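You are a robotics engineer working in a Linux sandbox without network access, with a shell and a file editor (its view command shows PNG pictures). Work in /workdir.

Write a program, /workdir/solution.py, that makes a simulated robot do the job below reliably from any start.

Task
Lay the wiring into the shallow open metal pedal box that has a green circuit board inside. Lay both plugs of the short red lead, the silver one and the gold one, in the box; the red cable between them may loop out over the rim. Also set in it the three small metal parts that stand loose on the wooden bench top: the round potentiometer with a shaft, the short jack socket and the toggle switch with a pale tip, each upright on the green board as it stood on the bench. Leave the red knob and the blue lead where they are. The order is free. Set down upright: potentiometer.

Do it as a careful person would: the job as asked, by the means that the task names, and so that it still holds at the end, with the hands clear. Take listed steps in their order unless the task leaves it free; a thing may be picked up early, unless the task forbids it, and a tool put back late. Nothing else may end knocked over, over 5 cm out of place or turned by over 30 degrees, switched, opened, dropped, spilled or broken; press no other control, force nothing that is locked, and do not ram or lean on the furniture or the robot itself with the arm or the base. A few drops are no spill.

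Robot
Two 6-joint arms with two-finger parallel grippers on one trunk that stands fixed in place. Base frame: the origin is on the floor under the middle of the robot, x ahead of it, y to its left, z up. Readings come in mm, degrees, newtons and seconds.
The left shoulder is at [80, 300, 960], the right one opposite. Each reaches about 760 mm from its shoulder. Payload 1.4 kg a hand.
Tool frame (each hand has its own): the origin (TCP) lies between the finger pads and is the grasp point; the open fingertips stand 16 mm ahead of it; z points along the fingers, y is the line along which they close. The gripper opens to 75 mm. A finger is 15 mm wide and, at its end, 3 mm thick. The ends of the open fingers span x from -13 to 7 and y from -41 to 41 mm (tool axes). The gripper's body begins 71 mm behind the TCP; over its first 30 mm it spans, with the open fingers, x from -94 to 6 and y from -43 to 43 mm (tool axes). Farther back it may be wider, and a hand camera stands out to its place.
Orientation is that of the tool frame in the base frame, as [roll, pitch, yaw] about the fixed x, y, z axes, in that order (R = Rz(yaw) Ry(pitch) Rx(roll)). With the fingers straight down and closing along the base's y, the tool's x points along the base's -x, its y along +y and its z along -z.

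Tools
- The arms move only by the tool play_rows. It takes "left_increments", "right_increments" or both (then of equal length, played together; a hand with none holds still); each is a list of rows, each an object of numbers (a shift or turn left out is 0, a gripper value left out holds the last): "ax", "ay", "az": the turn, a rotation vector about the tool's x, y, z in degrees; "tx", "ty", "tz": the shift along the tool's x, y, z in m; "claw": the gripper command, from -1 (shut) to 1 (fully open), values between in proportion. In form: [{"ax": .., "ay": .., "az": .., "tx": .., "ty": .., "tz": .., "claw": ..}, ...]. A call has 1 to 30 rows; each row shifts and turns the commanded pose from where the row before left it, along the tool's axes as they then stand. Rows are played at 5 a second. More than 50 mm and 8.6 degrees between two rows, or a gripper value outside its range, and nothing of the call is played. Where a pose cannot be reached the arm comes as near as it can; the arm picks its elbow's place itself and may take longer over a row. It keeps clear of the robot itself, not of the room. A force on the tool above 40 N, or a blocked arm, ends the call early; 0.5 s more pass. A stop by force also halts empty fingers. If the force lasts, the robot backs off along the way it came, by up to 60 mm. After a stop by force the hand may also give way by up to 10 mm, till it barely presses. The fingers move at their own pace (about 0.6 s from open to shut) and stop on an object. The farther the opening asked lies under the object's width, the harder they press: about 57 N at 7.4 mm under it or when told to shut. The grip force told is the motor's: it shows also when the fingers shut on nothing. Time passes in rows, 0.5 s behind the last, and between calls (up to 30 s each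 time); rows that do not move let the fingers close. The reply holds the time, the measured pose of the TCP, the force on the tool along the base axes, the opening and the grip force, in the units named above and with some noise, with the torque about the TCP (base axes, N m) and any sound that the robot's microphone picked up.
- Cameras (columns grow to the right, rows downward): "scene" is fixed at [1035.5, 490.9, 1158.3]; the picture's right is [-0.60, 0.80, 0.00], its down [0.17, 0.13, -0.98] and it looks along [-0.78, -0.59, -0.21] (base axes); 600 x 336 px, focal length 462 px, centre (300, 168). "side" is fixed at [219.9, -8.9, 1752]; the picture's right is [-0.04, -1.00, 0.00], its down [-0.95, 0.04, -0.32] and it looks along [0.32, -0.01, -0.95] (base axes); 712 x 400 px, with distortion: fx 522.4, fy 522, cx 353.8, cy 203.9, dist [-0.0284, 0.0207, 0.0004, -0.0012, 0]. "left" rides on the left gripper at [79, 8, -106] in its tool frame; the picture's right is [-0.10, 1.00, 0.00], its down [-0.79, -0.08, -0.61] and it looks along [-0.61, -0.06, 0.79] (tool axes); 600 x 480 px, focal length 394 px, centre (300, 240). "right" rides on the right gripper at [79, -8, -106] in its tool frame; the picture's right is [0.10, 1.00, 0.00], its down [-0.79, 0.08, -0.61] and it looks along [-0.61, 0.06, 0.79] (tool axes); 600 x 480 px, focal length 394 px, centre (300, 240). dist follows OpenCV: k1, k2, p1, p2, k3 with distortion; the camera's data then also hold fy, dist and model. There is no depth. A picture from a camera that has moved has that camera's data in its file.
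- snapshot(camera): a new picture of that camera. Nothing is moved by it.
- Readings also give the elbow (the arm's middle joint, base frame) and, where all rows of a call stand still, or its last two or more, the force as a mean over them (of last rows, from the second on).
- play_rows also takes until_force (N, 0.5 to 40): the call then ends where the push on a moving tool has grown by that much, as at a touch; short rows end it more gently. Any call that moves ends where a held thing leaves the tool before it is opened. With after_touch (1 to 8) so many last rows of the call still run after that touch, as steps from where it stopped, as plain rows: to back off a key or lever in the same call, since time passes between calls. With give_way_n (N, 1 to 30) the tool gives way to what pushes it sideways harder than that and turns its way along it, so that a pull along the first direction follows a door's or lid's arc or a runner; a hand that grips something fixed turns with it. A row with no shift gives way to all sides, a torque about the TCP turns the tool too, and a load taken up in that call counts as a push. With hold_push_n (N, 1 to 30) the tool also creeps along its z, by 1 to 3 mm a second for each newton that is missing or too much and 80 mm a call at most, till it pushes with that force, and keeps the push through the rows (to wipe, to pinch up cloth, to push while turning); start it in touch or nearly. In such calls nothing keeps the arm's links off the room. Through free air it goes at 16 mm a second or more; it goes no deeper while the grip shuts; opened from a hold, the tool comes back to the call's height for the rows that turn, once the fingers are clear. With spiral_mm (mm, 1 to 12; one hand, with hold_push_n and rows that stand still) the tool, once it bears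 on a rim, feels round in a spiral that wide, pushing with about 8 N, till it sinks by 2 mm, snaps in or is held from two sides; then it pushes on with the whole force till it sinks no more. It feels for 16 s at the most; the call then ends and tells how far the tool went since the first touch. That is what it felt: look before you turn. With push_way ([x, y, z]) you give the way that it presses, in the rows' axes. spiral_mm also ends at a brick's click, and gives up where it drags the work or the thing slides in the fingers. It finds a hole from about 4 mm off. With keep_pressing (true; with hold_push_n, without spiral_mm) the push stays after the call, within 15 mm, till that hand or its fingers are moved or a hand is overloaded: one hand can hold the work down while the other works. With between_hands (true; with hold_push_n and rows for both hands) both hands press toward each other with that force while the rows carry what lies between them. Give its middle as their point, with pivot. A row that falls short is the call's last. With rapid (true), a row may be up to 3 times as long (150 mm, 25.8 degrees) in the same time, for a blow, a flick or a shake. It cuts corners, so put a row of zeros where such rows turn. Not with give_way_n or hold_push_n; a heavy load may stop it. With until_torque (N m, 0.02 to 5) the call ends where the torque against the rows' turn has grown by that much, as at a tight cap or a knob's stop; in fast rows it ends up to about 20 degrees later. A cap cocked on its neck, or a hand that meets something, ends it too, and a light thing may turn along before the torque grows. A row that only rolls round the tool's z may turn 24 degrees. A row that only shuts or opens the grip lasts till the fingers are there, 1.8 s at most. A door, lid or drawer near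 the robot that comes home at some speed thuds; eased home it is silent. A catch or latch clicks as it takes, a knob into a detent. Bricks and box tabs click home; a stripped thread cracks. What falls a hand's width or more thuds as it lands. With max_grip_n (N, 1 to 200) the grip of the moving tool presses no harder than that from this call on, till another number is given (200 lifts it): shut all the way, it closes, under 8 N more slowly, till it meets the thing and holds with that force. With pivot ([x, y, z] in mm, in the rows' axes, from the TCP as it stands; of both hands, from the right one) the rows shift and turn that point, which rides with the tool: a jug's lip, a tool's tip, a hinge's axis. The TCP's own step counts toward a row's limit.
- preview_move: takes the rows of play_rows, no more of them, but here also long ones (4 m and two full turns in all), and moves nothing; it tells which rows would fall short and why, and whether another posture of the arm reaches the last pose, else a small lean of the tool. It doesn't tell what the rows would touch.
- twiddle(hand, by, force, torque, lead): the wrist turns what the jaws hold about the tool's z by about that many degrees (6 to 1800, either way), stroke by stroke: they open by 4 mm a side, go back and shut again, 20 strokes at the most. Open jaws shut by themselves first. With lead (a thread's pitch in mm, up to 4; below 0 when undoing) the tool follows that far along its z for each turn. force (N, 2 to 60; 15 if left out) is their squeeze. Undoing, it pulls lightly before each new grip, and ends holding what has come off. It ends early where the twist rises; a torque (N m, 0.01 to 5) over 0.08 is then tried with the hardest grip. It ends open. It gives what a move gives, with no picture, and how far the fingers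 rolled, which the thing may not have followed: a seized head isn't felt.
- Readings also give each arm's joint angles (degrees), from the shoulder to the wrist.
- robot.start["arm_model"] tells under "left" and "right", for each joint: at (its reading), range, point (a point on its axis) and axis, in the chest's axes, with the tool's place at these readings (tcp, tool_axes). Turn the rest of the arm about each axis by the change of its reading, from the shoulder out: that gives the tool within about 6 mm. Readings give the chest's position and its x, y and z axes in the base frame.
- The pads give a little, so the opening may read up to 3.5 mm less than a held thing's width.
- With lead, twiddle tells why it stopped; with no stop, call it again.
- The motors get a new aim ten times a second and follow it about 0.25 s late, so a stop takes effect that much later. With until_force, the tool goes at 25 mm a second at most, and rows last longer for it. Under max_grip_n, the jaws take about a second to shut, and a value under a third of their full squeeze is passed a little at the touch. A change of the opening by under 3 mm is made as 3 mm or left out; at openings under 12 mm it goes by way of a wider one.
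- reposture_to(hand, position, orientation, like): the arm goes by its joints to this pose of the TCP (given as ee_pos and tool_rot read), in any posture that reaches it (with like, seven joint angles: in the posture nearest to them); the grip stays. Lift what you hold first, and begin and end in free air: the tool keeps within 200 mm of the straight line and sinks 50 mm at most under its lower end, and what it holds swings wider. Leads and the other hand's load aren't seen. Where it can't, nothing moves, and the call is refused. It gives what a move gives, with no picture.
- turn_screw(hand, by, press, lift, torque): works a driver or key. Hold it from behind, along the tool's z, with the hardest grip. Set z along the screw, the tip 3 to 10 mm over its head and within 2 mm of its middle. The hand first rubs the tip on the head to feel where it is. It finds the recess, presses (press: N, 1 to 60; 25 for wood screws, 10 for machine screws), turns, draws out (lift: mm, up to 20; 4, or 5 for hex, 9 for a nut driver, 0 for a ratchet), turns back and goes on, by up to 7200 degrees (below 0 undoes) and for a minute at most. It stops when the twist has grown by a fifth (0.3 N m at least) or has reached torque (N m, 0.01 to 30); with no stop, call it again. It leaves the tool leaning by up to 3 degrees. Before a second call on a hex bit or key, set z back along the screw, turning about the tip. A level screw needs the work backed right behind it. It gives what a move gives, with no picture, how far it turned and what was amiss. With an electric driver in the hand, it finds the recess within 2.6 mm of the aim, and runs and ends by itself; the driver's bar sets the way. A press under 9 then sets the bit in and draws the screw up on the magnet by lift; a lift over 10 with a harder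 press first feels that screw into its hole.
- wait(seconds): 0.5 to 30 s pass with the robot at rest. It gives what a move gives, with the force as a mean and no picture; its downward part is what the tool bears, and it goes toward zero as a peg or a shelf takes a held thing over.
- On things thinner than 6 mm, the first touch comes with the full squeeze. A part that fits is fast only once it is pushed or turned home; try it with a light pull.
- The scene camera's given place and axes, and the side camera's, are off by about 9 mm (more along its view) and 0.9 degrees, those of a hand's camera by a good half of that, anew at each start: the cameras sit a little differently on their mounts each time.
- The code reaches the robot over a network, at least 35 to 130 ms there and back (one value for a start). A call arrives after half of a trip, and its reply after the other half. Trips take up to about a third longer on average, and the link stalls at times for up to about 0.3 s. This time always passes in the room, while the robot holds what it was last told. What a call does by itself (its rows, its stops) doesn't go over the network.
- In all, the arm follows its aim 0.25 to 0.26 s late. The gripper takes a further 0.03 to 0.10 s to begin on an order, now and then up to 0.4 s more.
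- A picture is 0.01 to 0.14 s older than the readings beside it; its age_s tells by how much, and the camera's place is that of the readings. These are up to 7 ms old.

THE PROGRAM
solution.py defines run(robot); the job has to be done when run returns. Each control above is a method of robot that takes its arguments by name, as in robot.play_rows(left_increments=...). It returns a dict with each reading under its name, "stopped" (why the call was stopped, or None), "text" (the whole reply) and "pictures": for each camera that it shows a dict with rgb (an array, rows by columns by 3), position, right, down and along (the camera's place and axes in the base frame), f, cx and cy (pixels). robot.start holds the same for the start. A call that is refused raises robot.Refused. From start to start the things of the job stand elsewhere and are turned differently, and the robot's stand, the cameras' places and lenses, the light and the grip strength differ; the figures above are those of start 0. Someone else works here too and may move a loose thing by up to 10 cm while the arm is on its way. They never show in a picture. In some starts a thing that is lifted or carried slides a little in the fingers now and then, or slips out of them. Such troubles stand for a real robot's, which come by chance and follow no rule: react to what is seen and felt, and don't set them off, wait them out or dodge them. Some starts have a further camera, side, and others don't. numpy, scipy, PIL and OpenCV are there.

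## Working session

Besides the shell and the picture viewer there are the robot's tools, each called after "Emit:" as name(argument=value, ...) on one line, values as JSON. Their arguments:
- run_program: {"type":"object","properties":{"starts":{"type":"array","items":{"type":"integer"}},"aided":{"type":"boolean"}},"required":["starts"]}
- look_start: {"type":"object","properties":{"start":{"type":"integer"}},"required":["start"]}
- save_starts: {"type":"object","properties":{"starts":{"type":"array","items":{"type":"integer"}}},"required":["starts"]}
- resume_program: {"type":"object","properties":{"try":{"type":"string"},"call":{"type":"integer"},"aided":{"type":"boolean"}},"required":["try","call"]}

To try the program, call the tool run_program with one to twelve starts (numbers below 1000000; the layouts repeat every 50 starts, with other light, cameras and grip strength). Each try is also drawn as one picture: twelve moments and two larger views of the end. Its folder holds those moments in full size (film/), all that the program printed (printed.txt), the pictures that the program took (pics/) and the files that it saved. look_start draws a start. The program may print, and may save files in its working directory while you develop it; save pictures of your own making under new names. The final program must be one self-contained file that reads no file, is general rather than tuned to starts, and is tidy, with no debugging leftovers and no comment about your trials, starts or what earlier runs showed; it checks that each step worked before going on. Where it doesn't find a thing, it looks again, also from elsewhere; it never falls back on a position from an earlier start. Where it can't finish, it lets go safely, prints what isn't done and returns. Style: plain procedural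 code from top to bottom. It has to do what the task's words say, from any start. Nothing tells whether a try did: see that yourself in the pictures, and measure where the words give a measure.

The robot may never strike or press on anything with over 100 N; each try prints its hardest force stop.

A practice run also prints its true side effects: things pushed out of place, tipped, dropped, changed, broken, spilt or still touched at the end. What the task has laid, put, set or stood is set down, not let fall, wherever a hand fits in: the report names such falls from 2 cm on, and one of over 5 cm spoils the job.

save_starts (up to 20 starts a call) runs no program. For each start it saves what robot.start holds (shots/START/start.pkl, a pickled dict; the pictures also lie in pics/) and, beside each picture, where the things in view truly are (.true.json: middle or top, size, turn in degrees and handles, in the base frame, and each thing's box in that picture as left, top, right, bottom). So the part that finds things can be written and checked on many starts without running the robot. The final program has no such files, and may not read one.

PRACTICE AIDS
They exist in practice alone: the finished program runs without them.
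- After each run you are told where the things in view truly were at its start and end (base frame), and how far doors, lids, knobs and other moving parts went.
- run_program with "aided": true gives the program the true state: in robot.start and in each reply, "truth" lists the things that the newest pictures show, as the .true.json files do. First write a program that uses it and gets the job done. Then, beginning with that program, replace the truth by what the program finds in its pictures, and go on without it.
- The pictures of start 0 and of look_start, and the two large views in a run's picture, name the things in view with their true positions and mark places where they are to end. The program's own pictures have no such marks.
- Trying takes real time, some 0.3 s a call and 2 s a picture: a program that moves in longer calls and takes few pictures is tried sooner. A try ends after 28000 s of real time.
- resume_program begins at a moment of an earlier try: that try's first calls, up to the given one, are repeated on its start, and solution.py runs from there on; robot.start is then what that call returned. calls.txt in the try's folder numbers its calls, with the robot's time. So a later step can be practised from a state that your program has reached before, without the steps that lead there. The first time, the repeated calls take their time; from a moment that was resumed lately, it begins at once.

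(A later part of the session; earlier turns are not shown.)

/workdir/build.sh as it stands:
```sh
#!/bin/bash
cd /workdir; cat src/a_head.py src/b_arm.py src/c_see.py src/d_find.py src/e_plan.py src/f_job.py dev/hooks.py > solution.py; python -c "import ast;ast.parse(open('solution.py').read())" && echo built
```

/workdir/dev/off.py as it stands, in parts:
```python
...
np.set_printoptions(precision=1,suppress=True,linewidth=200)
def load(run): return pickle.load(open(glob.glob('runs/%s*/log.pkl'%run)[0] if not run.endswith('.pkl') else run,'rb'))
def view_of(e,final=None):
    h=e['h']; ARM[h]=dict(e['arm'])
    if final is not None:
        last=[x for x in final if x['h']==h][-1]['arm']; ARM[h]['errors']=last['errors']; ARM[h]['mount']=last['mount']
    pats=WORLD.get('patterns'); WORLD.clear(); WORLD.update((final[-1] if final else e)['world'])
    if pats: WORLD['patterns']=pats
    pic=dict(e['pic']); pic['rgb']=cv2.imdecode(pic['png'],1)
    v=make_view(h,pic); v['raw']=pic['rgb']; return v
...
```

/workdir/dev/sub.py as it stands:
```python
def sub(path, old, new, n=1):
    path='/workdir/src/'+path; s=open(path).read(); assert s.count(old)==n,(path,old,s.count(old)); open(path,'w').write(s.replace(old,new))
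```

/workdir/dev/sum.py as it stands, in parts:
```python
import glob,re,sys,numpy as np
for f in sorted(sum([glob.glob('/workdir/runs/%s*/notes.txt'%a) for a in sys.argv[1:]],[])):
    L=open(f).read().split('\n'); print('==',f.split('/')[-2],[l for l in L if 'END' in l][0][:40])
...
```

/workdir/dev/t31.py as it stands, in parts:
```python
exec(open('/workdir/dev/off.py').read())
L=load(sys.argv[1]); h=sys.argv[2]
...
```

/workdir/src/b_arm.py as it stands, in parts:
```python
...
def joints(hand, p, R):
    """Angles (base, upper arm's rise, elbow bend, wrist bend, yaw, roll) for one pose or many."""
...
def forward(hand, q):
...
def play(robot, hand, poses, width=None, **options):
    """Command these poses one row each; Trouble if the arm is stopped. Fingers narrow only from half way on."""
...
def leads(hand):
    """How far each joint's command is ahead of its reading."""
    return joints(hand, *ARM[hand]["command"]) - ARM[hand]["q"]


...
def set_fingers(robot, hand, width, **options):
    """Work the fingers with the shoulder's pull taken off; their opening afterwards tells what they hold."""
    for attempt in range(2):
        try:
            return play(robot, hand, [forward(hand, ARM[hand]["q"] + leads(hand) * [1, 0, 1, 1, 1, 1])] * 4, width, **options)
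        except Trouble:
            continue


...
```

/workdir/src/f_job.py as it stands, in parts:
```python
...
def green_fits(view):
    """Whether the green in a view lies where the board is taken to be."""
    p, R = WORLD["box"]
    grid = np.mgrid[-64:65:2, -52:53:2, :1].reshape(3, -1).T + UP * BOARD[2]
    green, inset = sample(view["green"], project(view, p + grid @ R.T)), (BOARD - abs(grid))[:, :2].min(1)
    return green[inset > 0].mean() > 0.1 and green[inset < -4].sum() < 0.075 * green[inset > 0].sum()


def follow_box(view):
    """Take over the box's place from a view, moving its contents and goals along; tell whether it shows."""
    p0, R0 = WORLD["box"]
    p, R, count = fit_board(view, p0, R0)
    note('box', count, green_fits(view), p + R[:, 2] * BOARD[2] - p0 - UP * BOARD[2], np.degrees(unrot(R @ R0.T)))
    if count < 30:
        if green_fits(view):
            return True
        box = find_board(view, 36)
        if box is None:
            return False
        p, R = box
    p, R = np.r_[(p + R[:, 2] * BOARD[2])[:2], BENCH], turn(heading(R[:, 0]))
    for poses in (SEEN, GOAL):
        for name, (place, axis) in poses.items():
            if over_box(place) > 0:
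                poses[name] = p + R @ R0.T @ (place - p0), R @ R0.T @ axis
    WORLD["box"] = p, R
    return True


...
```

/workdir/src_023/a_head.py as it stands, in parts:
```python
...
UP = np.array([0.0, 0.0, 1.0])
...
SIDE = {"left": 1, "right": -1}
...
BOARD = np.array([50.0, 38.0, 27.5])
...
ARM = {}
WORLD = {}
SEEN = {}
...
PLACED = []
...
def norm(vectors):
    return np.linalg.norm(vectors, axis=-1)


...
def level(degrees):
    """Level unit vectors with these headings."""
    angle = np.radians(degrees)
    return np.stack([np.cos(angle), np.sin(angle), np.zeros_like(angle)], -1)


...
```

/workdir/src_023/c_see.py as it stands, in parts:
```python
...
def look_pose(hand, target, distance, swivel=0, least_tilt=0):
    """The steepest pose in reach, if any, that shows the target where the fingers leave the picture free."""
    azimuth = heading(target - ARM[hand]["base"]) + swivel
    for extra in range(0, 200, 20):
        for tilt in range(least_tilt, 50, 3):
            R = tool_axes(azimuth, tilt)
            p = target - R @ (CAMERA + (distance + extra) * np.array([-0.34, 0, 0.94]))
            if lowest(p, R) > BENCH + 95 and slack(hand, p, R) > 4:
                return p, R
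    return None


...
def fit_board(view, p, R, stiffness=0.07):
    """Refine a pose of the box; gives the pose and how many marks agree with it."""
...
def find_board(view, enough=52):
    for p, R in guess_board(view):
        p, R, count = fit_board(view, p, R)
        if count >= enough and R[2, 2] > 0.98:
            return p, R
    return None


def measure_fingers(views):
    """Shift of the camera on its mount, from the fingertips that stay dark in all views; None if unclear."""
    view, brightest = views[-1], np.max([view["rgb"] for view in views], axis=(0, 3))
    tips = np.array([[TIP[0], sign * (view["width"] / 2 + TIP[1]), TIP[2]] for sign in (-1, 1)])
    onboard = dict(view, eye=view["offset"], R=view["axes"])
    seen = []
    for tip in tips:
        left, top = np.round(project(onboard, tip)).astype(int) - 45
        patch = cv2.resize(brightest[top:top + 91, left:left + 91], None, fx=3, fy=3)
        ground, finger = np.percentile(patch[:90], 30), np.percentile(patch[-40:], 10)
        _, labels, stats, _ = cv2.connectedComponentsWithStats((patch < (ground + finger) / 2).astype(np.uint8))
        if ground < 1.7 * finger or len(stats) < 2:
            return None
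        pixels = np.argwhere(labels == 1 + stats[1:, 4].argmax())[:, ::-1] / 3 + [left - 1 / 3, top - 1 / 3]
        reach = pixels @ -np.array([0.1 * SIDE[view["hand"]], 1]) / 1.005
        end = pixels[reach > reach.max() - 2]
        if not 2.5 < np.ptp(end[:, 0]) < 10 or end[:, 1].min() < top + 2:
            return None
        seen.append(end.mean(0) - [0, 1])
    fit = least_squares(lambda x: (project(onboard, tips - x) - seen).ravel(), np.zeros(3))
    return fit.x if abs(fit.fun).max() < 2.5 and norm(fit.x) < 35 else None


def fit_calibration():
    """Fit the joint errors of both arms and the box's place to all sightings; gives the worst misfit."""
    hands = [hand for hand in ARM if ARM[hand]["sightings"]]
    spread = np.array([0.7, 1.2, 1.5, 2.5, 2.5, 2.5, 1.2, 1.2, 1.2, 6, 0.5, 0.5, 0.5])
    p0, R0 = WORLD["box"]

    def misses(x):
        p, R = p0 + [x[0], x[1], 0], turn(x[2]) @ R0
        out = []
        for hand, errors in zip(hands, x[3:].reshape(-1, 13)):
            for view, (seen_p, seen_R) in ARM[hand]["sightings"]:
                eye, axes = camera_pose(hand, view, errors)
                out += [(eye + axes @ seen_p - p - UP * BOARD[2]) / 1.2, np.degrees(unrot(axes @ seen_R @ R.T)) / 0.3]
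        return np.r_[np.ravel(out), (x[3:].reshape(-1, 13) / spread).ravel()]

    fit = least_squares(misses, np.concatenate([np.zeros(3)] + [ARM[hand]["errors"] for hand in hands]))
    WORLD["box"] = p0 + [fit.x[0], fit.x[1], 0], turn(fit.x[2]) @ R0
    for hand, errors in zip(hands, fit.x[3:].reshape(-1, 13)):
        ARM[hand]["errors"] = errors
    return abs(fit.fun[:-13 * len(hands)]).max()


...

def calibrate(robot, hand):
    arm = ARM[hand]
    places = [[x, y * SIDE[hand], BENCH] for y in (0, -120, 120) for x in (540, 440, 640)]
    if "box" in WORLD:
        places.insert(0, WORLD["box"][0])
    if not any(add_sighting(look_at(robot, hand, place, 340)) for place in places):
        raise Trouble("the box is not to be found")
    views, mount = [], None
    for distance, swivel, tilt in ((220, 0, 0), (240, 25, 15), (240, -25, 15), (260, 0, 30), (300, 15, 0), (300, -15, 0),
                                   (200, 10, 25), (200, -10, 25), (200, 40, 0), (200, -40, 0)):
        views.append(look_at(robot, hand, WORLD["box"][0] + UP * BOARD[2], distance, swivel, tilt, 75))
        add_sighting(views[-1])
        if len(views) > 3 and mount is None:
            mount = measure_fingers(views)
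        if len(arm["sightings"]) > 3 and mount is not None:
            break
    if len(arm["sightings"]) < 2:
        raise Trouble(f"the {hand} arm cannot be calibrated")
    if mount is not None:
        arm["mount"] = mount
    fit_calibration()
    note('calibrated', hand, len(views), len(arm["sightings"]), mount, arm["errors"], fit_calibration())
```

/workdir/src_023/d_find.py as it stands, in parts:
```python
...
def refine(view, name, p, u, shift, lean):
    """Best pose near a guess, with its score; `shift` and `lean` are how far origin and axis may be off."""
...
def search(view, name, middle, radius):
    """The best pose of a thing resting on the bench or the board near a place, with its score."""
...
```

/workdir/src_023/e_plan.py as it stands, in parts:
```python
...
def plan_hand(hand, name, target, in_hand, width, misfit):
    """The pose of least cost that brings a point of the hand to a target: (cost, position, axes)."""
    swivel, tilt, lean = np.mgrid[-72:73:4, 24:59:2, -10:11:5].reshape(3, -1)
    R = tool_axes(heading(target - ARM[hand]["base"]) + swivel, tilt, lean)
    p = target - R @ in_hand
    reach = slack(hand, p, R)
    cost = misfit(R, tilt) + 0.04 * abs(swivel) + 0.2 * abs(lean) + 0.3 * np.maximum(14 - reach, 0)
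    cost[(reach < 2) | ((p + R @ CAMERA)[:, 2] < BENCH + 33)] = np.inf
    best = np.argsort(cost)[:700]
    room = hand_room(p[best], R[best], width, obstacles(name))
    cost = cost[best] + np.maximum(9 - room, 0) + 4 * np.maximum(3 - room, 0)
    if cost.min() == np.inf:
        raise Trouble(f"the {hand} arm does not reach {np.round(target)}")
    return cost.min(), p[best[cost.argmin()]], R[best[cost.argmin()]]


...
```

View /workdir/m.png

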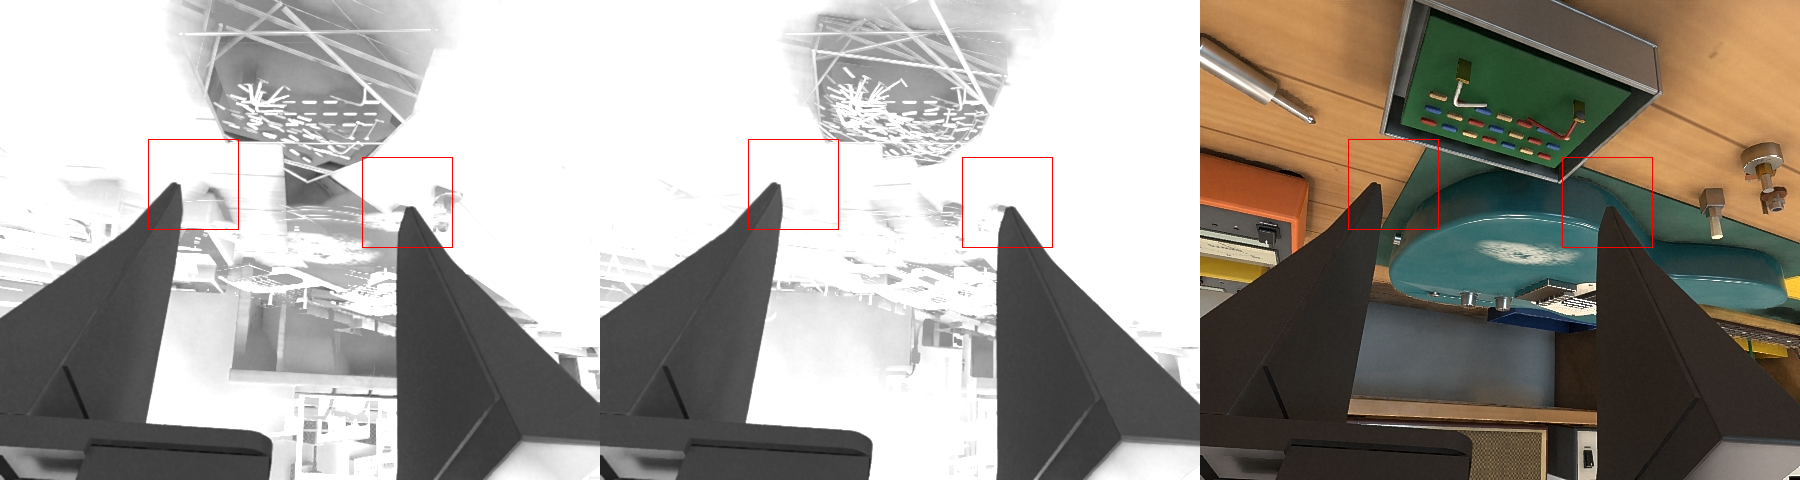

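```bash
cd /workdir && cat > dev/t32.py <<'P'
exec(open('/workdir/dev/off.py').read())
src=open('src/c_see.py').read(); a=src.index('def measure_fingers'); b=src.index('def fit_calibration')
exec(src[a:b].replace("    return fit.x if","    print('   fit',fit.x,'res',fit.fun)\n    return fit.x if").replace("            return None\n        seen","            print('   tip',np.ptp(end[:, 0]));return None\n        seen"))
for d in sorted(sum([glob.glob('runs/%s*/log.pkl'%a) for a in sys.argv[1:]],[])):
    L=load(d)
    for h in SIDE:
        E=[e for e in L if e['h']==h and 'calibrate' in e['tag'] and e['arm']['width']>70][:4]
        print(d[5:-8],h,end=''); measure_fingers([view_of(e) for e in E])
P
python dev/t32.py 024 023 022 018
```

```text
018_start18 left   fit [-4.3 -4.7 11. ] res [-0.1 -0.8  0.1  0.8]
018_start18 right   fit [-1.9 -4.7  4.5] res [ 0.  -0.2 -0.   0.2]
018_start20 left   tip 13.333333333333371
018_start20 right   fit [-7.9 -8.   9.2] res [ 0.1 -1.1 -0.1  1.2]
018_start21 left   fit [-6.4 -5.2 11.7] res [ 0.1  1.3 -0.1 -1.3]
018_start21 right   fit [0.5 4.  3.6] res [ 0.1 -1.3 -0.1  1.3]
018_start22 left   fit [-3.5 -4.8  3.8] res [-0.1 -1.4  0.1  1.3]
018_start22 right   fit [-1.3 -2.7 -2.1] res [-0.   0.2  0.  -0.2]
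018_start23 left   fit [-5.5  2.4 12. ] res [-0.  -0.4  0.   0.4]
018_start23 right   fit [-3.9  2.1  2.1] res [ 0.  -0.4 -0.   0.4]
018_start24 left   fit [ 0.5  1.7 -1.3] res [ 0.   0.1 -0.  -0. ]
018_start24 right   fit [ 0.3 -7.5  4.5] res [-0.   0.4  0.  -0.4]
022_start30 left   fit [ 5.7 -0.2  3.6] res [-0.  -0.4  0.   0.4]
022_start30 right   fit [-2.5  0.1  1.1] res [ 0.1 -1.3 -0.1  1.3]
022_start51 left   fit [2.1 1.3 3.9] res [ 0.  0. -0. -0.]
022_start51 right   fit [-1.2  1.6  0.5] res [ 0. -0. -0.  0.]
022_start53 left   fit [ 4.8  4.1 -1.4] res [-0.  -0.5  0.   0.5]
022_start53 right   fit [-5.5 -6.4  2.1] res [-0.   0.1  0.  -0.1]
022_start54 left   fit [ 2.7 -0.6 -1.4] res [ 0.   0.5 -0.  -0.5]
022_start54 right   fit [-12.    2.3   4.8] res [-0.   0.5  0.  -0.5]
022_start56 left   fit [ 2.  -1.5 -4.7] res [ 0.1  0.6 -0.1 -0.6]
022_start56 right   fit [-8.  -2.   9.3] res [-0.1  1.2  0.1 -1.2]
022_start75 left   tip 10.0
022_start75 right   fit [ 0.3 -3.5 -0.3] res [ 0.  -0.4 -0.   0.4]
023_start30 left   fit [ 5.8 -0.1  3.4] res [-0.  -0.1  0.   0.1]
023_start30 right   fit [-2.5  0.1  1.1] res [ 0.1 -1.2 -0.1  1.3]
023_start54 left   fit [ 2.7 -0.6 -1.5] res [ 0.1  0.6 -0.1 -0.6]
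023_start54 right   fit [-12.    2.3   4.7] res [-0.   0.5  0.  -0.5]
023_start58 left   fit [ 2.6  2.3 10.6] res [-0.  -0.5  0.   0.5]
023_start58 right   fit [-1.7 -2.6 -0.6] res [ 0. -0. -0.  0.]
023_start59 left   fit [-5.6  8.2  1.2] res [ 0.   0.1 -0.  -0.1]
023_start59 right   fit [-1.5  1.7  1.8] res [-0.   0.5  0.  -0.5]
023_start60 left   fit [-0.2 -3.4  1.1] res [ 0.1  1.  -0.1 -1. ]
023_start60 right   fit [ 1.5 -3.9  3.7] res [-0.1  0.8  0.1 -0.8]
023_start75 left   fit [-6.5 -2.2 11.5] res [-0.  -0.5  0.   0.4]
023_start75 right   fit [ 0.3 -3.5 -0.4] res [ 0.  -0.4 -0.   0.4]
024_start104 left   fit [-3.8 -3.   9.2] res [ 0.1  0.9 -0.1 -0.9]
024_start104 right   fit [-6.1 -1.9  5.4] res [-0.1  1.7  0.1 -1.7]
024_start125 left   fit [-6.8  1.9 10.7] res [ 0.1  0.9 -0.1 -0.9]
024_start125 right   fit [ 2.3 -1.3  1.2] res [-0.   0.3  0.  -0.3]
024_start58 left   fit [ 2.6  2.4 10.6] res [-0.  -0.5  0.   0.5]
024_start58 right   fit [-1.7 -2.6 -0.5] res [ 0. -0. -0.  0.]
024_start61 left   fit [4.9 0.5 5.8] res [ 0.1  1.2 -0.1 -1.2]
024_start61 right   tip 17.33333333333337
024_start62 left   fit [-2.7  2.2 -3.1] res [ 0.   0.1 -0.  -0.1]
024_start62 right   fit [-6.5 -1.3 10. ] res [-0.   0.1  0.  -0.1]
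024_start63 left   fit [ 4.4  1.8 -2.3] res [ 0.1  0.8 -0.1 -0.8]
024_start63 right   fit [-2.6 -0.9  4.9] res [-0.1  0.6  0.1 -0.6]
```

```bash
cd /workdir && python dev/t32.py 024 023 022 018 019 017 > /tmp/a.txt; python - <<'P'
exec(open('/workdir/dev/sub.py').read())
sub('c_see.py','(patch < (ground + finger) / 2)','(patch < 0.3 * ground + 0.7 * finger)')
P
python dev/t32.py 024 023 022 018 019 017 > /tmp/b.txt; paste <(cut -c1-45 /tmp/a.txt | sed 's/res.*//') <(cut -c19-90 /tmp/b.txt) | awk 'NR%3==0 || /tip/'; grep -c fit /tmp/a.txt /tmp/b.txt; wc -l /tmp/b.txt
```

```text
017_start11 left   fit [-7.3  0.9  6.4] 	 fit [-7.1  0.9  6.5] res [-0.1 -1.2  0.1  1.1]
017_start15 right   fit [ 2.4  1.3 -1.6] 	  fit [ 2.5  1.4 -1.4] res [-0.   0.2  0.  -0.2]
017_start8 left   fit [-5.2  2.4  5.6] 	fit [-5.   2.4  5.7] res [ 0.   0.2 -0.  -0.2]
017_start9 right   fit [-2.8 -0.3 -0.4] 	 fit [-2.7 -0.3 -0.3] res [ 0. -0. -0.  0.]
018_start20 left   tip 13.333333333333371	 fit [-3.   0.3  2.6] res [ 0.   0.5 -0.  -0.5]
018_start21 right   fit [0.5 4.  3.6] 	  fit [0.6 4.  3.8] res [ 0.1 -1.2 -0.1  1.2]
018_start23 left   fit [-5.5  2.4 12. ] 	 fit [-5.4  2.3 12.1] res [-0.  -0.5  0.   0.4]
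018_start24 right   fit [ 0.3 -7.5  4.5] 	  fit [ 0.5 -7.4  4.6] res [-0.   0.5  0.  -0.5]
019_start26 left   fit [ 0.4 -2.2  1.3] 	 fit [ 0.5 -2.2  1.4] res [-0.  -0.2  0.   0.2]
019_start27 right   fit [-1.7 -1.8  5.8] 	  fit [-1.6 -1.8  6. ] res [-0.1  0.7  0.1 -0.7]
019_start50 left   fit [ 4.9 -4.2 -4.8] 	 fit [ 5.  -4.2 -4.7] res [-0.  -0.1  0.   0.1]
019_start52 right   fit [-0.3  2.6  6. ] 	  fit [-0.2  2.6  6.2] res [ 0.  -0.3 -0.   0.3]
022_start51 left   fit [2.1 1.3 3.9] 	 fit [2.3 1.3 4. ] res [ 0.  0. -0. -0.]
022_start53 right   fit [-5.5 -6.4  2.1] 	  fit [-5.4 -6.3  2.3] res [-0.   0.2  0.  -0.2]
022_start56 left   fit [ 2.  -1.5 -4.7] 	 fit [ 2.1 -1.6 -4.5] res [ 0.1  0.7 -0.1 -0.7]
022_start75 left   tip 10.0	 fit [-6.4 -2.2 11.5] res [-0.  -0.5  0.   0.5]
022_start75 right   fit [ 0.3 -3.5 -0.3] 	  fit [ 0.5 -3.5 -0.2] res [ 0.  -0.3 -0.   0.3]
023_start54 left   fit [ 2.7 -0.6 -1.5] 	 fit [ 2.9 -0.6 -1.3] res [ 0.   0.6 -0.  -0.6]
023_start58 right   fit [-1.7 -2.6 -0.6] 	  fit [-1.5 -2.6 -0.5] res [-0.   0.1  0.  -0.1]
023_start60 left   fit [-0.2 -3.4  1.1] 	 fit [-0.  -3.4  1.2] res [ 0.1  0.9 -0.1 -0.9]
023_start75 right   fit [ 0.3 -3.5 -0.4] 	  fit [ 0.4 -3.5 -0.2] res [ 0.  -0.4 -0.   0.4]
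024_start125 left   fit [-6.8  1.9 10.7] 	  fit [-6.7  1.9 10.8] res [ 0.1  1.1 -0.1 -1. ]
024_start58 right   fit [-1.7 -2.6 -0.5] 	  fit [-1.6 -2.6 -0.4] res [-0.  0.  0. -0.]
024_start61 right   tip 17.33333333333337	  fit [-6.1  3.1 11.2] res [-0.2  1.9  0.2 -1.9]
024_start62 left   fit [-2.7  2.2 -3.1] 	 fit [-2.6  2.2 -3. ] res [ 0.   0.1 -0.  -0. ]
024_start63 right   fit [-2.6 -0.9  4.9] 	  fit [-2.5 -0.9  5.1] res [-0.   0.5  0.  -0.6]
/tmp/a.txt:69
/tmp/b.txt:72
72 /tmp/b.txt
```

```bash
cd /workdir && python - <<'P'
exec(open('/workdir/dev/sub.py').read())
sub('c_see.py','abs(fit.fun).max() < 2.5 and','abs(fit.fun).max() < 3.5 and')
sub('b_arm.py','''    """Work the fingers with the shoulder's pull taken off; their opening afterwards tells what they hold."""
    for attempt in range(2):
        try:
            return play(robot, hand, [forward(hand, ARM[hand]["q"] + leads(hand) * [1, 0, 1, 1, 1, 1])] * 4, width, **options)
''','''    """Work the fingers with the arm at rest, eased if the shoulder pulls; their opening then tells what they hold."""
    for attempt in range(2):
        pose = ARM[hand]["command"]
        if abs(leads(hand)[1]) > np.radians(1.1):
            pose = forward(hand, ARM[hand]["q"] + leads(hand) / 2)
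        try:
            return play(robot, hand, [pose] * 4, width, **options)
''')
sub('e_plan.py','''    cost[(reach < 2)''','''    cost += 0.01 * np.maximum(50 - np.degrees(joints(hand, p, R)[:, 2]), 0) ** 2
    cost[(reach < 2)''')
P
cat > dev/t33.py <<'P'
exec(open('/workdir/dev/off.py').read())
def note(*a): pass
for d in sorted(sum([glob.glob('runs/%s*/log.pkl'%a) for a in sys.argv[1:]],[])):
    L=load(d)
    for i,e in enumerate(L):
        if e['tag'][1]=='set_down' and len(e['placed'])>=2 and L[i-1]['tag'][1]!='set_down' or e['tag'][1]=='set_down' and i+1<len(L) and L[i+1]['tag'][1]=='set_down' and len(e['placed'])>=2:
            v=view_of(e); p0,R0=WORLD['box']; c=fit_board(v,p0,R0)[2]
            if c>=30: continue
            S=e['seen']; sc=[round(float(refine(v,n,*S[n],(2,2,1),(0,0,0))[2]),2) for n in e['placed']]
            bad=max(refine(v,n,S[n][0]+level(a)*r,S[n][1],(2,2,1),(0,0,0))[2] for n in e['placed'] for a,r in((0,15),(90,20),(200,30),(280,15)))
            print(d[5:-8],i,e['arm']['load'][0],c,green_fits(v),sc,'shifted',round(float(bad),2))
P
python dev/t33.py 024 023 022
```

```text
022_start30 63 silver plug 29 True [0.34, 0.28, 0.48] shifted 0.13
022_start30 71 gold plug 26 True [0.49, 0.53, 0.55, 0.1] shifted 0.23
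022_start51 44 gold plug 21 True [0.22, 0.27, 0.46, 0.09] shifted 0.15
022_start53 38 silver plug 14 True [0.47, 0.51, 0.57] shifted 0.19
022_start53 45 gold plug 15 True [0.65, 0.56, 0.5, 0.1] shifted 0.22
022_start54 52 silver plug 26 True [0.38, 0.11, 0.22] shifted 0.09
022_start54 60 gold plug 17 True [0.34, 0.08, 0.39, 0.15] shifted 0.19
022_start56 46 gold plug 18 True [0.53, 0.59, 0.47, 0.08] shifted 0.1
022_start75 115 gold plug 29 True [0.57, 0.64, 0.12] shifted 0.15
023_start30 45 gold plug 20 True [0.27, 0.47, 0.49, 0.06] shifted 0.17
023_start54 42 silver plug 27 True [0.15, 0.29, 0.19] shifted 0.14
023_start54 50 gold plug 23 True [0.2, 0.24, 0.29, 0.1] shifted 0.1
023_start58 62 gold plug 9 True [0.29, 0.64, 0.58, 0.06] shifted 0.55
023_start60 52 gold plug 18 True [0.07, 0.41, 0.55, 0.05] shifted 0.21
023_start75 39 silver plug 19 True [0.32, 0.52, 0.61] shifted 0.24
023_start75 47 gold plug 12 False [0.23, 0.69, 0.64, 0.31] shifted 0.61
023_start75 48 gold plug 19 False [0.31, 0.51, 0.58, 0.26] shifted 0.57
023_start75 49 gold plug 15 False [0.0, 0.0, 0.0, 0.44] shifted 0.21
023_start75 56 gold plug 20 True [0.56, 0.6, 0.58, 0.4] shifted 0.54
024_start104 46 gold plug 24 True [0.42, 0.24, 0.37, 0.09] shifted 0.11
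024_start125 30 toggle 25 True [0.62, 0.6] shifted 0.56
024_start58 38 toggle 29 True [0.46, 0.56] shifted 0.52
024_start58 47 silver plug 20 False [0.56, 0.58, 0.63] shifted 0.33
024_start58 59 gold plug 10 False [0.34, 0.61, 0.52, 0.29] shifted 0.54
024_start58 60 gold plug 12 True [0.46, 0.64, 0.5, 0.18] shifted 0.63
024_start61 61 gold plug 23 True [0.35, 0.71, 0.51, 0.03] shifted 0.22
024_start62 37 silver plug 26 True [0.45, 0.59, 0.49] shifted 0.18
024_start62 44 gold plug 11 True [0.53, 0.69, 0.5, 0.05] shifted 0.51
024_start63 51 gold plug 25 True [0.19, 0.27, 0.45, 0.09] shifted 0.15
```

```bash
cd /workdir && cat > dev/t33.py <<'P'
exec(open('/workdir/dev/off.py').read())
import re
def note(*a): pass
A=[]
for d in sorted(sum([glob.glob('runs/%s*/log.pkl'%a) for a in sys.argv[1:]],[])):
    L=load(d); N=open(d.replace('log.pkl','notes.txt')).read().split('\n')
    for i,e in enumerate(L):
        if e['tag'][1]=='set_down' and len(e['placed'])>=1 and any(l.startswith('[%d] box'%i) for l in N):
            v=view_of(e); p0,R0=WORLD['box']; p,R,c=fit_board(v,p0,R0)
            l=[l for l in N if l.startswith('[%d] load'%i) and 'err' in l]
            if not l: continue
            er=np.array(re.search(r'err \[(.*?)\]',l[0])[1].split(),float)
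            S=e['seen']; F=[(refine(v,n,*S[n],(2,2,1),(0,0,0)),S[n][0]) for n in e['placed']]
            sh=[f[0]-s for f,s in F if f[2]>0.4 and norm(f[0]-s)<10]
            if not sh: print('none',c); continue
            m=np.mean(sh,0); b=p+R[:,2]*BOARD[2]-p0-UP*BOARD[2]
            if c<30: print(d[5:-8],i,e['arm']['load'][0],c,'err',er[:2],'parts',m[:2],len(sh),'board',b[:2])
            A.append([c,norm(er[:2]),norm((er-m)[:2]),norm((er-b)[:2])])
A=np.array(A); np.set_printoptions(precision=2)
for m in (A[:,0]<30,A[:,0]>=30): print(m.sum(),'none/parts/board rms',np.sqrt((A[m,1:]**2).mean(0)),A[m,1:].max(0))
P
python dev/t33.py 024 023 022
```

```text
022_start30 63 silver plug 29 err [-1.6  3.7] parts [-0.  7.] 1 board [-0.6  4. ]
022_start30 71 gold plug 26 err [-0.9  1.9] parts [-0.2  1.2] 3 board [0.7 2.1]
022_start51 44 gold plug 21 err [-1.6  1. ] parts [-1.2  0.6] 1 board [0.9 1.7]
022_start53 38 silver plug 14 err [-2.7 -1.9] parts [-0.   0.4] 3 board [-1.5 -0.9]
022_start53 45 gold plug 15 err [-1.6 -1.7] parts [ 0.1 -1. ] 3 board [-3.4 -2.8]
none 26
022_start54 60 gold plug 17 err [-1.   1.2] parts [-1.7  0.2] 1 board [1.3 2. ]
022_start56 46 gold plug 18 err [-0.1  1.1] parts [-0.6  0.9] 3 board [0.6 0.8]
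none 32
022_start75 115 gold plug 29 err [3.7 0.5] parts [ 0.5 -0.3] 2 board [1.1 0.3]
none 31
023_start30 45 gold plug 20 err [0.7 1.4] parts [0.1 0.5] 2 board [2.9 2.7]
none 27
none 23
023_start58 62 gold plug 9 err [-2.   1.2] parts [-0.4  2.1] 2 board [ -9.2 -10.5]
023_start60 52 gold plug 18 err [ 1.1 -0.1] parts [-1.7 -1.1] 2 board [1.8 1. ]
023_start75 39 silver plug 19 err [-1.8  3.2] parts [-0.3  5.1] 2 board [10.9  9.1]
023_start75 47 gold plug 12 err [-3.4  0.4] parts [1.7 2.1] 2 board [9.9 5. ]
023_start75 56 gold plug 20 err [-0.9  0.3] parts [1.  2.2] 4 board [21.4  9.5]
none 33
024_start104 46 gold plug 24 err [-1.3 -0.1] parts [1.2 1.1] 1 board [1.  1.1]
024_start125 30 toggle 25 err [ 0.3 -6.2] parts [-1.7 -4. ] 2 board [-2.1 -2.8]
024_start58 38 toggle 29 err [ 3.1 -1. ] parts [1.7 1.6] 2 board [2. 1.]
024_start58 47 silver plug 20 err [0.2 2.7] parts [1.7 5.6] 3 board [1.7 3.9]
024_start58 59 gold plug 10 err [-0.8  2.2] parts [0.3 2.4] 2 board [-8.5 -4.4]
024_start61 61 gold plug 23 err [-3.4  5.8] parts [-2.8  5. ] 2 board [-4.5  5. ]
024_start62 37 silver plug 26 err [-3.3  3.3] parts [-1.5  3.3] 3 board [-1.2  4. ]
024_start62 44 gold plug 11 err [-1.5  2.2] parts [-1.   2.9] 3 board [-4.7 -1. ]
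024_start63 51 gold plug 25 err [1.1 1.3] parts [-0.6  0.6] 1 board [0.8 1.3]
23 none/parts/board rms [3.19 2.5  7.7 ] [ 6.72  5.35 24.08]
46 none/parts/board rms [3.37 2.67 2.76] [6.89 5.01 6.42]
```

```bash
cd /workdir && python - <<'P'
exec(open('/workdir/dev/sub.py').read())
sub('f_job.py','''    if count < 30:
        if green_fits(view):
            return True
        box = find_board(view, 36)
        if box is None:
            return False
        p, R = box
''','''    if count < 30:
        if shifts := content_shifts(view):
            p, R = p0 + np.mean(shifts, 0), R0
        elif green_fits(view):
            return True
        elif box := find_board(view, 36):
            p, R = box
        else:
            return False
''')
sub('f_job.py','''def follow_box(view):''','''def content_shifts(view):
    """How far the things in the box are off their known places, for those that show close to them."""
    found = [(SEEN[name][0], *refine(view, name, *SEEN[name], (2, 2, 1), (0, 0, 0))) for name in PLACED]
    return [p - known for known, p, _, score in found if score > 0.4 and norm(p - known) < 9]


def follow_box(view):''')
P
./build.sh
```

```text
built
```

Emit:
run_program(starts=[111,108,175,64,65,66], aided=true)

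```text
start 111: the program ran to its end; ended at 282 s after 182 calls; force stops 0; side effects: none; picture: runs/026_start111/film.png
truly, at the start (base frame, mm): red lead silver plug middle [463.0, -235.0, 867.0], turned -90.0 degrees; open pedal chassis middle [603.0, -80.0, 880.0], turned -86.0 degrees; red lead gold plug middle [463.0, -295.0, 867.0], turned 90.0 degrees; potentiometer middle [583.0, 105.0, 875.0], turned 142.0 degrees; spare jack middle [611.0, 165.0, 868.0], turned -84.0 degrees; spare toggle middle [638.0, 126.0, 880.0], turned -143.0 degrees; blue lead silver plug middle [463.0, -375.0, 867.0], turned -90.0 degrees; spare knob middle [470.0, 180.0, 867.0], turned 90.0 degrees; blue lead gold plug middle [463.0, -435.0, 867.0], turned 90.0 degrees; red lead middle [575.0, -259.0, 864.0]; blue lead middle [575.0, -399.0, 864.0]; rechargeable battery middle [500.0, -555.0, 889.0], turned -90.0 degrees; guitar lead silver plug middle [681.0, -207.0, 867.0], turned 151.0 degrees; rechargeable battery middle [500.0, -585.0, 889.0], turned -90.0 degrees; battery holder middle [500.0, -600.0, 871.0], turned -90.0 degrees; rechargeable battery middle [500.0, -615.0, 889.0], turned -90.0 degrees
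truly, at the end (base frame, mm): red lead silver plug middle [603.0, -89.0, 896.0], turned -106.0 degrees; open pedal chassis middle [603.0, -80.0, 880.0], turned -86.0 degrees; red lead gold plug middle [605.0, -123.0, 896.0], turned -93.0 degrees; potentiometer middle [578.0, -72.0, 903.0], turned 126.0 degrees; spare jack middle [594.0, -43.0, 896.0], turned -91.0 degrees; spare toggle middle [624.0, -45.0, 908.0], turned -159.0 degrees; blue lead silver plug middle [463.0, -375.0, 867.0], turned -90.0 degrees; blue lead gold plug middle [463.0, -435.0, 867.0], turned 90.0 degrees; rechargeable battery middle [500.0, -555.0, 889.0], turned -90.0 degrees; spare knob middle [470.0, 180.0, 867.0], turned 90.0 degrees; blue lead middle [575.0, -399.0, 864.0]; rechargeable battery middle [500.0, -585.0, 889.0], turned -90.0 degrees; battery holder middle [500.0, -600.0, 871.0], turned -90.0 degrees; rechargeable battery middle [500.0, -615.0, 889.0], turned -90.0 degrees; rechargeable battery middle [500.0, -645.0, 889.0], turned -90.0 degrees; battery tester middle [680.0, -550.0, 901.0], turned -90.0 degrees
truly, parts that move: tuner power switch turns from -12 (shut) to 12 (open) degrees: -12 at the start, -12 to -12 on the way, -12 at the end; guitar tone knob turns from 0 (shut) to 300 (open) degrees: 300 at the start, 300 to 300 on the way, 300 at the end; guitar volume knob turns from 0 (shut) to 300 (open) degrees: 300 at the start, 300 to 300 on the way, 300 at the end
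The jack is in the box.
The potentiometer is in the box.
The toggle is in the box.
The silver plug is in the box.
The gold plug is in the box.

start 108: the program ran to its end; ended at 286 s after 187 calls; force stops 0; side effects: none; picture: runs/026_start108/film.png
truly, at the start (base frame, mm): red lead silver plug middle [513.0, -135.0, 867.0], turned -90.0 degrees; open pedal chassis middle [584.0, 21.0, 880.0], turned -51.0 degrees; red lead gold plug middle [513.0, -195.0, 867.0], turned 90.0 degrees; potentiometer middle [480.0, 108.0, 875.0], turned -150.0 degrees; spare jack middle [649.0, 328.0, 868.0], turned -114.0 degrees; spare toggle middle [665.0, 149.0, 880.0], turned 157.0 degrees; spare knob middle [520.0, 280.0, 867.0], turned 90.0 degrees; blue lead silver plug middle [513.0, -275.0, 867.0], turned -90.0 degrees; blue lead gold plug middle [513.0, -335.0, 867.0], turned 90.0 degrees; rechargeable battery middle [550.0, -455.0, 889.0], turned -90.0 degrees; blue lead middle [625.0, -299.0, 864.0]; rechargeable battery middle [550.0, -485.0, 889.0], turned -90.0 degrees; battery holder middle [550.0, -500.0, 871.0], turned -90.0 degrees; rechargeable battery middle [550.0, -515.0, 889.0], turned -90.0 degrees; red lead middle [625.0, -159.0, 864.0]; rechargeable battery middle [550.0, -545.0, 889.0], turned -90.0 degrees
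truly, at the end (base frame, mm): red lead silver plug middle [589.0, 4.0, 896.0], turned 129.0 degrees; open pedal chassis middle [584.0, 21.0, 880.0], turned -51.0 degrees; red lead gold plug middle [600.0, -17.0, 895.0], turned 110.0 degrees; potentiometer middle [567.0, 34.0, 903.0], turned -153.0 degrees; spare jack middle [597.0, 41.0, 896.0], turned -145.0 degrees; spare toggle middle [577.0, 62.0, 908.0], turned 145.0 degrees; spare knob middle [520.0, 280.0, 867.0], turned 90.0 degrees; blue lead gold plug middle [513.0, -335.0, 867.0], turned 90.0 degrees; blue lead silver plug middle [513.0, -275.0, 867.0], turned -90.0 degrees; rechargeable battery middle [550.0, -455.0, 889.0], turned -90.0 degrees; rechargeable battery middle [550.0, -485.0, 889.0], turned -90.0 degrees; rechargeable battery middle [550.0, -515.0, 889.0], turned -90.0 degrees; battery holder middle [550.0, -500.0, 871.0], turned -90.0 degrees; rechargeable battery middle [550.0, -545.0, 889.0], turned -90.0 degrees; blue lead middle [625.0, -299.0, 864.0]; guitar pickup middle [540.0, -670.0, 869.0], turned -100.0 degrees
truly, parts that move: tuner power switch turns from -12 (shut) to 12 (open) degrees: -12 at the start, -12 to -12 on the way, -12 at the end; guitar sixth string slides from 0 (shut) to 3 (open) mm: -0 at the start, -0 to -0 on the way, -0 at the end; guitar fifth string slides from 0 (shut) to 3 (open) mm: -0 at the start, -0 to -0 on the way, -0 at the end; guitar fourth string slides from 0 (shut) to 3 (open) mm: -0 at the start, -0 to -0 on the way, -0 at the end; guitar third string slides from 0 (shut) to 3 (open) mm: -0 at the start, -0 to -0 on the way, -0 at the end; guitar volume knob turns from 0 (shut) to 300 (open) degrees: 300 at the start, 300 to 300 on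 the way, 300 at the end; guitar tone knob turns from 0 (shut) to 300 (open) degrees: 300 at the start, 300 to 300 on the way, 300 at the end
The jack is in the box.
The potentiometer is in the box.
The toggle is in the box.
The silver plug is in the box.
The gold plug is in the box.

start 175: the program ran to its end; ended at 278 s after 184 calls; force stops 0; side effects: none; picture: runs/026_start175/film.png
truly, at the start (base frame, mm): red lead silver plug middle [513.0, -235.0, 867.0], turned -90.0 degrees; open pedal chassis middle [600.0, -120.0, 880.0], turned 180.0 degrees; red lead gold plug middle [513.0, -295.0, 867.0], turned 90.0 degrees; potentiometer middle [573.0, -38.0, 875.0], turned -122.0 degrees; spare jack middle [498.0, 34.0, 868.0], turned -63.0 degrees; spare toggle middle [693.0, 141.0, 880.0], turned 150.0 degrees; blue lead silver plug middle [513.0, -375.0, 867.0], turned -90.0 degrees; spare knob middle [520.0, 180.0, 867.0], turned 90.0 degrees; blue lead gold plug middle [513.0, -435.0, 867.0], turned 90.0 degrees; red lead middle [625.0, -259.0, 864.0]; blue lead middle [625.0, -399.0, 864.0]; rechargeable battery middle [550.0, -555.0, 889.0], turned -90.0 degrees; rechargeable battery middle [550.0, -585.0, 889.0], turned -90.0 degrees; battery holder middle [550.0, -600.0, 871.0], turned -90.0 degrees; guitar lead silver plug middle [731.0, -207.0, 867.0], turned 151.0 degrees; rechargeable battery middle [550.0, -615.0, 889.0], turned -90.0 degrees
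truly, at the end (base frame, mm): red lead silver plug middle [612.0, -122.0, 896.0], turned 110.0 degrees; open pedal chassis middle [600.0, -120.0, 880.0], turned -180.0 degrees; red lead gold plug middle [618.0, -144.0, 896.0], turned 77.0 degrees; potentiometer middle [608.0, -90.0, 903.0], turned -124.0 degrees; spare jack middle [585.0, -108.0, 896.0], turned -73.0 degrees; spare toggle middle [559.0, -117.0, 908.0], turned 111.0 degrees; blue lead silver plug middle [513.0, -375.0, 867.0], turned -90.0 degrees; blue lead gold plug middle [513.0, -435.0, 867.0], turned 90.0 degrees; spare knob middle [520.0, 180.0, 867.0], turned 90.0 degrees; rechargeable battery middle [550.0, -555.0, 889.0], turned -90.0 degrees; rechargeable battery middle [550.0, -585.0, 889.0], turned -90.0 degrees; blue lead middle [625.0, -399.0, 864.0]; battery holder middle [550.0, -600.0, 871.0], turned -90.0 degrees; rechargeable battery middle [550.0, -615.0, 889.0], turned -90.0 degrees; rechargeable battery middle [550.0, -645.0, 889.0], turned -90.0 degrees
truly, parts that move: tuner power switch turns from -12 (shut) to 12 (open) degrees: -12 at the start, -12 to -12 on the way, -12 at the end; guitar volume knob turns from 0 (shut) to 300 (open) degrees: 300 at the start, 300 to 300 on the way, 300 at the end; guitar tone knob turns from 0 (shut) to 300 (open) degrees: 300 at the start, 300 to 300 on the way, 300 at the end; guitar sixth string slides from 0 (shut) to 3 (open) mm: -0 at the start, -0 to -0 on the way, -0 at the end; guitar fifth string slides from 0 (shut) to 3 (open) mm: -0 at the start, -0 to -0 on the way, -0 at the end
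The jack is in the box.
The potentiometer is in the box.
The toggle is in the box.
The silver plug is in the box.
The gold plug is in the box.

start 64: the program ran to its end; ended at 240 s after 149 calls; force stops 0; side effects: none; picture: runs/026_start64/film.png
truly, at the start (base frame, mm): red lead silver plug middle [463.0, -185.0, 867.0], turned -90.0 degrees; open pedal chassis middle [457.0, 3.0, 880.0], turned -31.0 degrees; red lead gold plug middle [463.0, -245.0, 867.0], turned 90.0 degrees; potentiometer middle [584.0, 55.0, 875.0], turned -91.0 degrees; spare jack middle [581.0, 251.0, 868.0], turned 67.0 degrees; spare toggle middle [485.0, 110.0, 880.0], turned 60.0 degrees; blue lead silver plug middle [463.0, -325.0, 867.0], turned -90.0 degrees; spare knob middle [470.0, 230.0, 867.0], turned 90.0 degrees; blue lead gold plug middle [463.0, -385.0, 867.0], turned 90.0 degrees; blue lead middle [575.0, -349.0, 864.0]; red lead middle [575.0, -209.0, 864.0]; rechargeable battery middle [500.0, -505.0, 889.0], turned -90.0 degrees; rechargeable battery middle [500.0, -535.0, 889.0], turned -90.0 degrees; battery holder middle [500.0, -550.0, 871.0], turned -90.0 degrees; rechargeable battery middle [500.0, -565.0, 889.0], turned -90.0 degrees; rechargeable battery middle [500.0, -595.0, 889.0], turned -90.0 degrees
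truly, at the end (base frame, mm): red lead silver plug middle [460.0, 5.0, 896.0], turned 132.0 degrees; open pedal chassis middle [457.0, 3.0, 880.0], turned -31.0 degrees; red lead gold plug middle [478.0, -17.0, 896.0], turned 120.0 degrees; potentiometer middle [431.0, 14.0, 903.0], turned -104.0 degrees; spare jack middle [458.0, 30.0, 896.0], turned 39.0 degrees; spare toggle middle [436.0, 44.0, 908.0], turned 50.0 degrees; blue lead gold plug middle [463.0, -385.0, 867.0], turned 90.0 degrees; blue lead silver plug middle [463.0, -325.0, 867.0], turned -90.0 degrees; rechargeable battery middle [500.0, -505.0, 889.0], turned -90.0 degrees; spare knob middle [470.0, 230.0, 867.0], turned 90.0 degrees; rechargeable battery middle [500.0, -535.0, 889.0], turned -90.0 degrees; battery holder middle [500.0, -550.0, 871.0], turned -90.0 degrees; rechargeable battery middle [500.0, -565.0, 889.0], turned -90.0 degrees; blue lead middle [575.0, -349.0, 864.0]; rechargeable battery middle [500.0, -595.0, 889.0], turned -90.0 degrees; battery tester middle [680.0, -500.0, 901.0], turned -90.0 degrees
truly, parts that move: tuner power switch turns from -12 (shut) to 12 (open) degrees: -12 at the start, -12 to -12 on the way, -12 at the end
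The jack is in the box.
The potentiometer is in the box.
The toggle is in the box.
The silver plug is in the box.
The gold plug is in the box.

start 65: the program ran to its end; ended at 315 s after 208 calls; force stops 0; side effects: none; picture: runs/026_start65/film.png
truly, at the start (base frame, mm): red lead silver plug middle [463.0, -185.0, 867.0], turned -90.0 degrees; open pedal chassis middle [543.0, -48.0, 880.0], turned -31.0 degrees; red lead gold plug middle [463.0, -245.0, 867.0], turned 90.0 degrees; potentiometer middle [494.0, 140.0, 875.0], turned -172.0 degrees; spare jack middle [429.0, 130.0, 868.0], turned -163.0 degrees; spare toggle middle [505.0, 85.0, 880.0], turned 161.0 degrees; blue lead silver plug middle [463.0, -325.0, 867.0], turned -90.0 degrees; spare knob middle [470.0, 230.0, 867.0], turned 90.0 degrees; blue lead gold plug middle [463.0, -385.0, 867.0], turned 90.0 degrees; blue lead middle [575.0, -349.0, 864.0]; red lead middle [575.0, -209.0, 864.0]; rechargeable battery middle [500.0, -505.0, 889.0], turned -90.0 degrees; rechargeable battery middle [500.0, -535.0, 889.0], turned -90.0 degrees; battery holder middle [500.0, -550.0, 871.0], turned -90.0 degrees; rechargeable battery middle [500.0, -565.0, 889.0], turned -90.0 degrees; guitar lead silver plug middle [681.0, -157.0, 867.0], turned 151.0 degrees
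truly, at the end (base frame, mm): red lead silver plug middle [538.0, -43.0, 896.0], turned -74.0 degrees; open pedal chassis middle [537.0, -45.0, 880.0], turned -34.0 degrees; red lead gold plug middle [553.0, -65.0, 895.0], turned -79.0 degrees; potentiometer middle [513.0, -30.0, 903.0], turned 151.0 degrees; spare jack middle [541.0, -18.0, 896.0], turned -160.0 degrees; spare toggle middle [518.0, -3.0, 908.0], turned 150.0 degrees; blue lead gold plug middle [463.0, -385.0, 867.0], turned 90.0 degrees; blue lead silver plug middle [463.0, -325.0, 867.0], turned -90.0 degrees; spare knob middle [470.0, 230.0, 867.0], turned 90.0 degrees; rechargeable battery middle [500.0, -505.0, 889.0], turned -90.0 degrees; rechargeable battery middle [500.0, -535.0, 889.0], turned -90.0 degrees; battery holder middle [500.0, -550.0, 871.0], turned -90.0 degrees; rechargeable battery middle [500.0, -565.0, 889.0], turned -90.0 degrees; blue lead middle [575.0, -349.0, 864.0]; rechargeable battery middle [500.0, -595.0, 889.0], turned -90.0 degrees; guitar pickup middle [490.0, -720.0, 869.0], turned -100.0 degrees
truly, parts that move: tuner power switch turns from -12 (shut) to 12 (open) degrees: -12 at the start, -12 to -12 on the way, -12 at the end
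Trouble: the right arm was stopped (None)
Trouble: the right arm was stopped (None)
Trouble: the fingers do not get down to the gold plug
Trouble: the fingers do not get down to the gold plug
The jack is in the box.
The potentiometer is in the box.
The toggle is in the box.
The silver plug is in the box.
The gold plug is in the box.

start 66: the program ran to its end; ended at 281 s after 167 calls; force stops 0; side effects: none; picture: runs/026_start66/film.png
truly, at the start (base frame, mm): red lead silver plug middle [463.0, -185.0, 867.0], turned -90.0 degrees; open pedal chassis middle [578.0, -73.0, 880.0], turned 171.0 degrees; red lead gold plug middle [463.0, -245.0, 867.0], turned 90.0 degrees; potentiometer middle [574.0, 109.0, 875.0], turned 151.0 degrees; spare jack middle [510.0, 257.0, 868.0], turned 150.0 degrees; spare toggle middle [487.0, 128.0, 880.0], turned -39.0 degrees; blue lead silver plug middle [463.0, -325.0, 867.0], turned -90.0 degrees; spare knob middle [470.0, 230.0, 867.0], turned 90.0 degrees; blue lead gold plug middle [463.0, -385.0, 867.0], turned 90.0 degrees; blue lead middle [575.0, -349.0, 864.0]; red lead middle [575.0, -209.0, 864.0]; rechargeable battery middle [500.0, -505.0, 889.0], turned -90.0 degrees; rechargeable battery middle [500.0, -535.0, 889.0], turned -90.0 degrees; battery holder middle [500.0, -550.0, 871.0], turned -90.0 degrees; rechargeable battery middle [500.0, -565.0, 889.0], turned -90.0 degrees; guitar lead silver plug middle [681.0, -157.0, 867.0], turned 151.0 degrees
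truly, at the end (base frame, mm): red lead silver plug middle [588.0, -68.0, 896.0], turned 92.0 degrees; open pedal chassis middle [578.0, -73.0, 880.0], turned 171.0 degrees; red lead gold plug middle [582.0, -99.0, 896.0], turned 61.0 degrees; potentiometer middle [568.0, -45.0, 903.0], turned 123.0 degrees; spare jack middle [594.0, -49.0, 896.0], turned 120.0 degrees; spare toggle middle [537.0, -72.0, 908.0], turned -57.0 degrees; blue lead gold plug middle [463.0, -385.0, 867.0], turned 90.0 degrees; blue lead silver plug middle [463.0, -325.0, 867.0], turned -90.0 degrees; spare knob middle [470.0, 230.0, 867.0], turned 90.0 degrees; rechargeable battery middle [500.0, -505.0, 889.0], turned -90.0 degrees; rechargeable battery middle [500.0, -535.0, 889.0], turned -90.0 degrees; battery holder middle [500.0, -550.0, 871.0], turned -90.0 degrees; rechargeable battery middle [500.0, -565.0, 889.0], turned -90.0 degrees; blue lead middle [575.0, -349.0, 864.0]; rechargeable battery middle [500.0, -595.0, 889.0], turned -90.0 degrees; guitar pickup middle [490.0, -720.0, 869.0], turned -100.0 degrees
truly, parts that move: tuner power switch turns from -12 (shut) to 12 (open) degrees: -12 at the start, -12 to -12 on the way, -12 at the end; battery tester contact arm turns from 0 (shut) to 110 (open) degrees: -0 at the start, -0 to -0 on the way, -0 at the end
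The jack is in the box.
The potentiometer is in the box.
The toggle is in the box.
The silver plug is in the box.
The gold plug is in the box.
```

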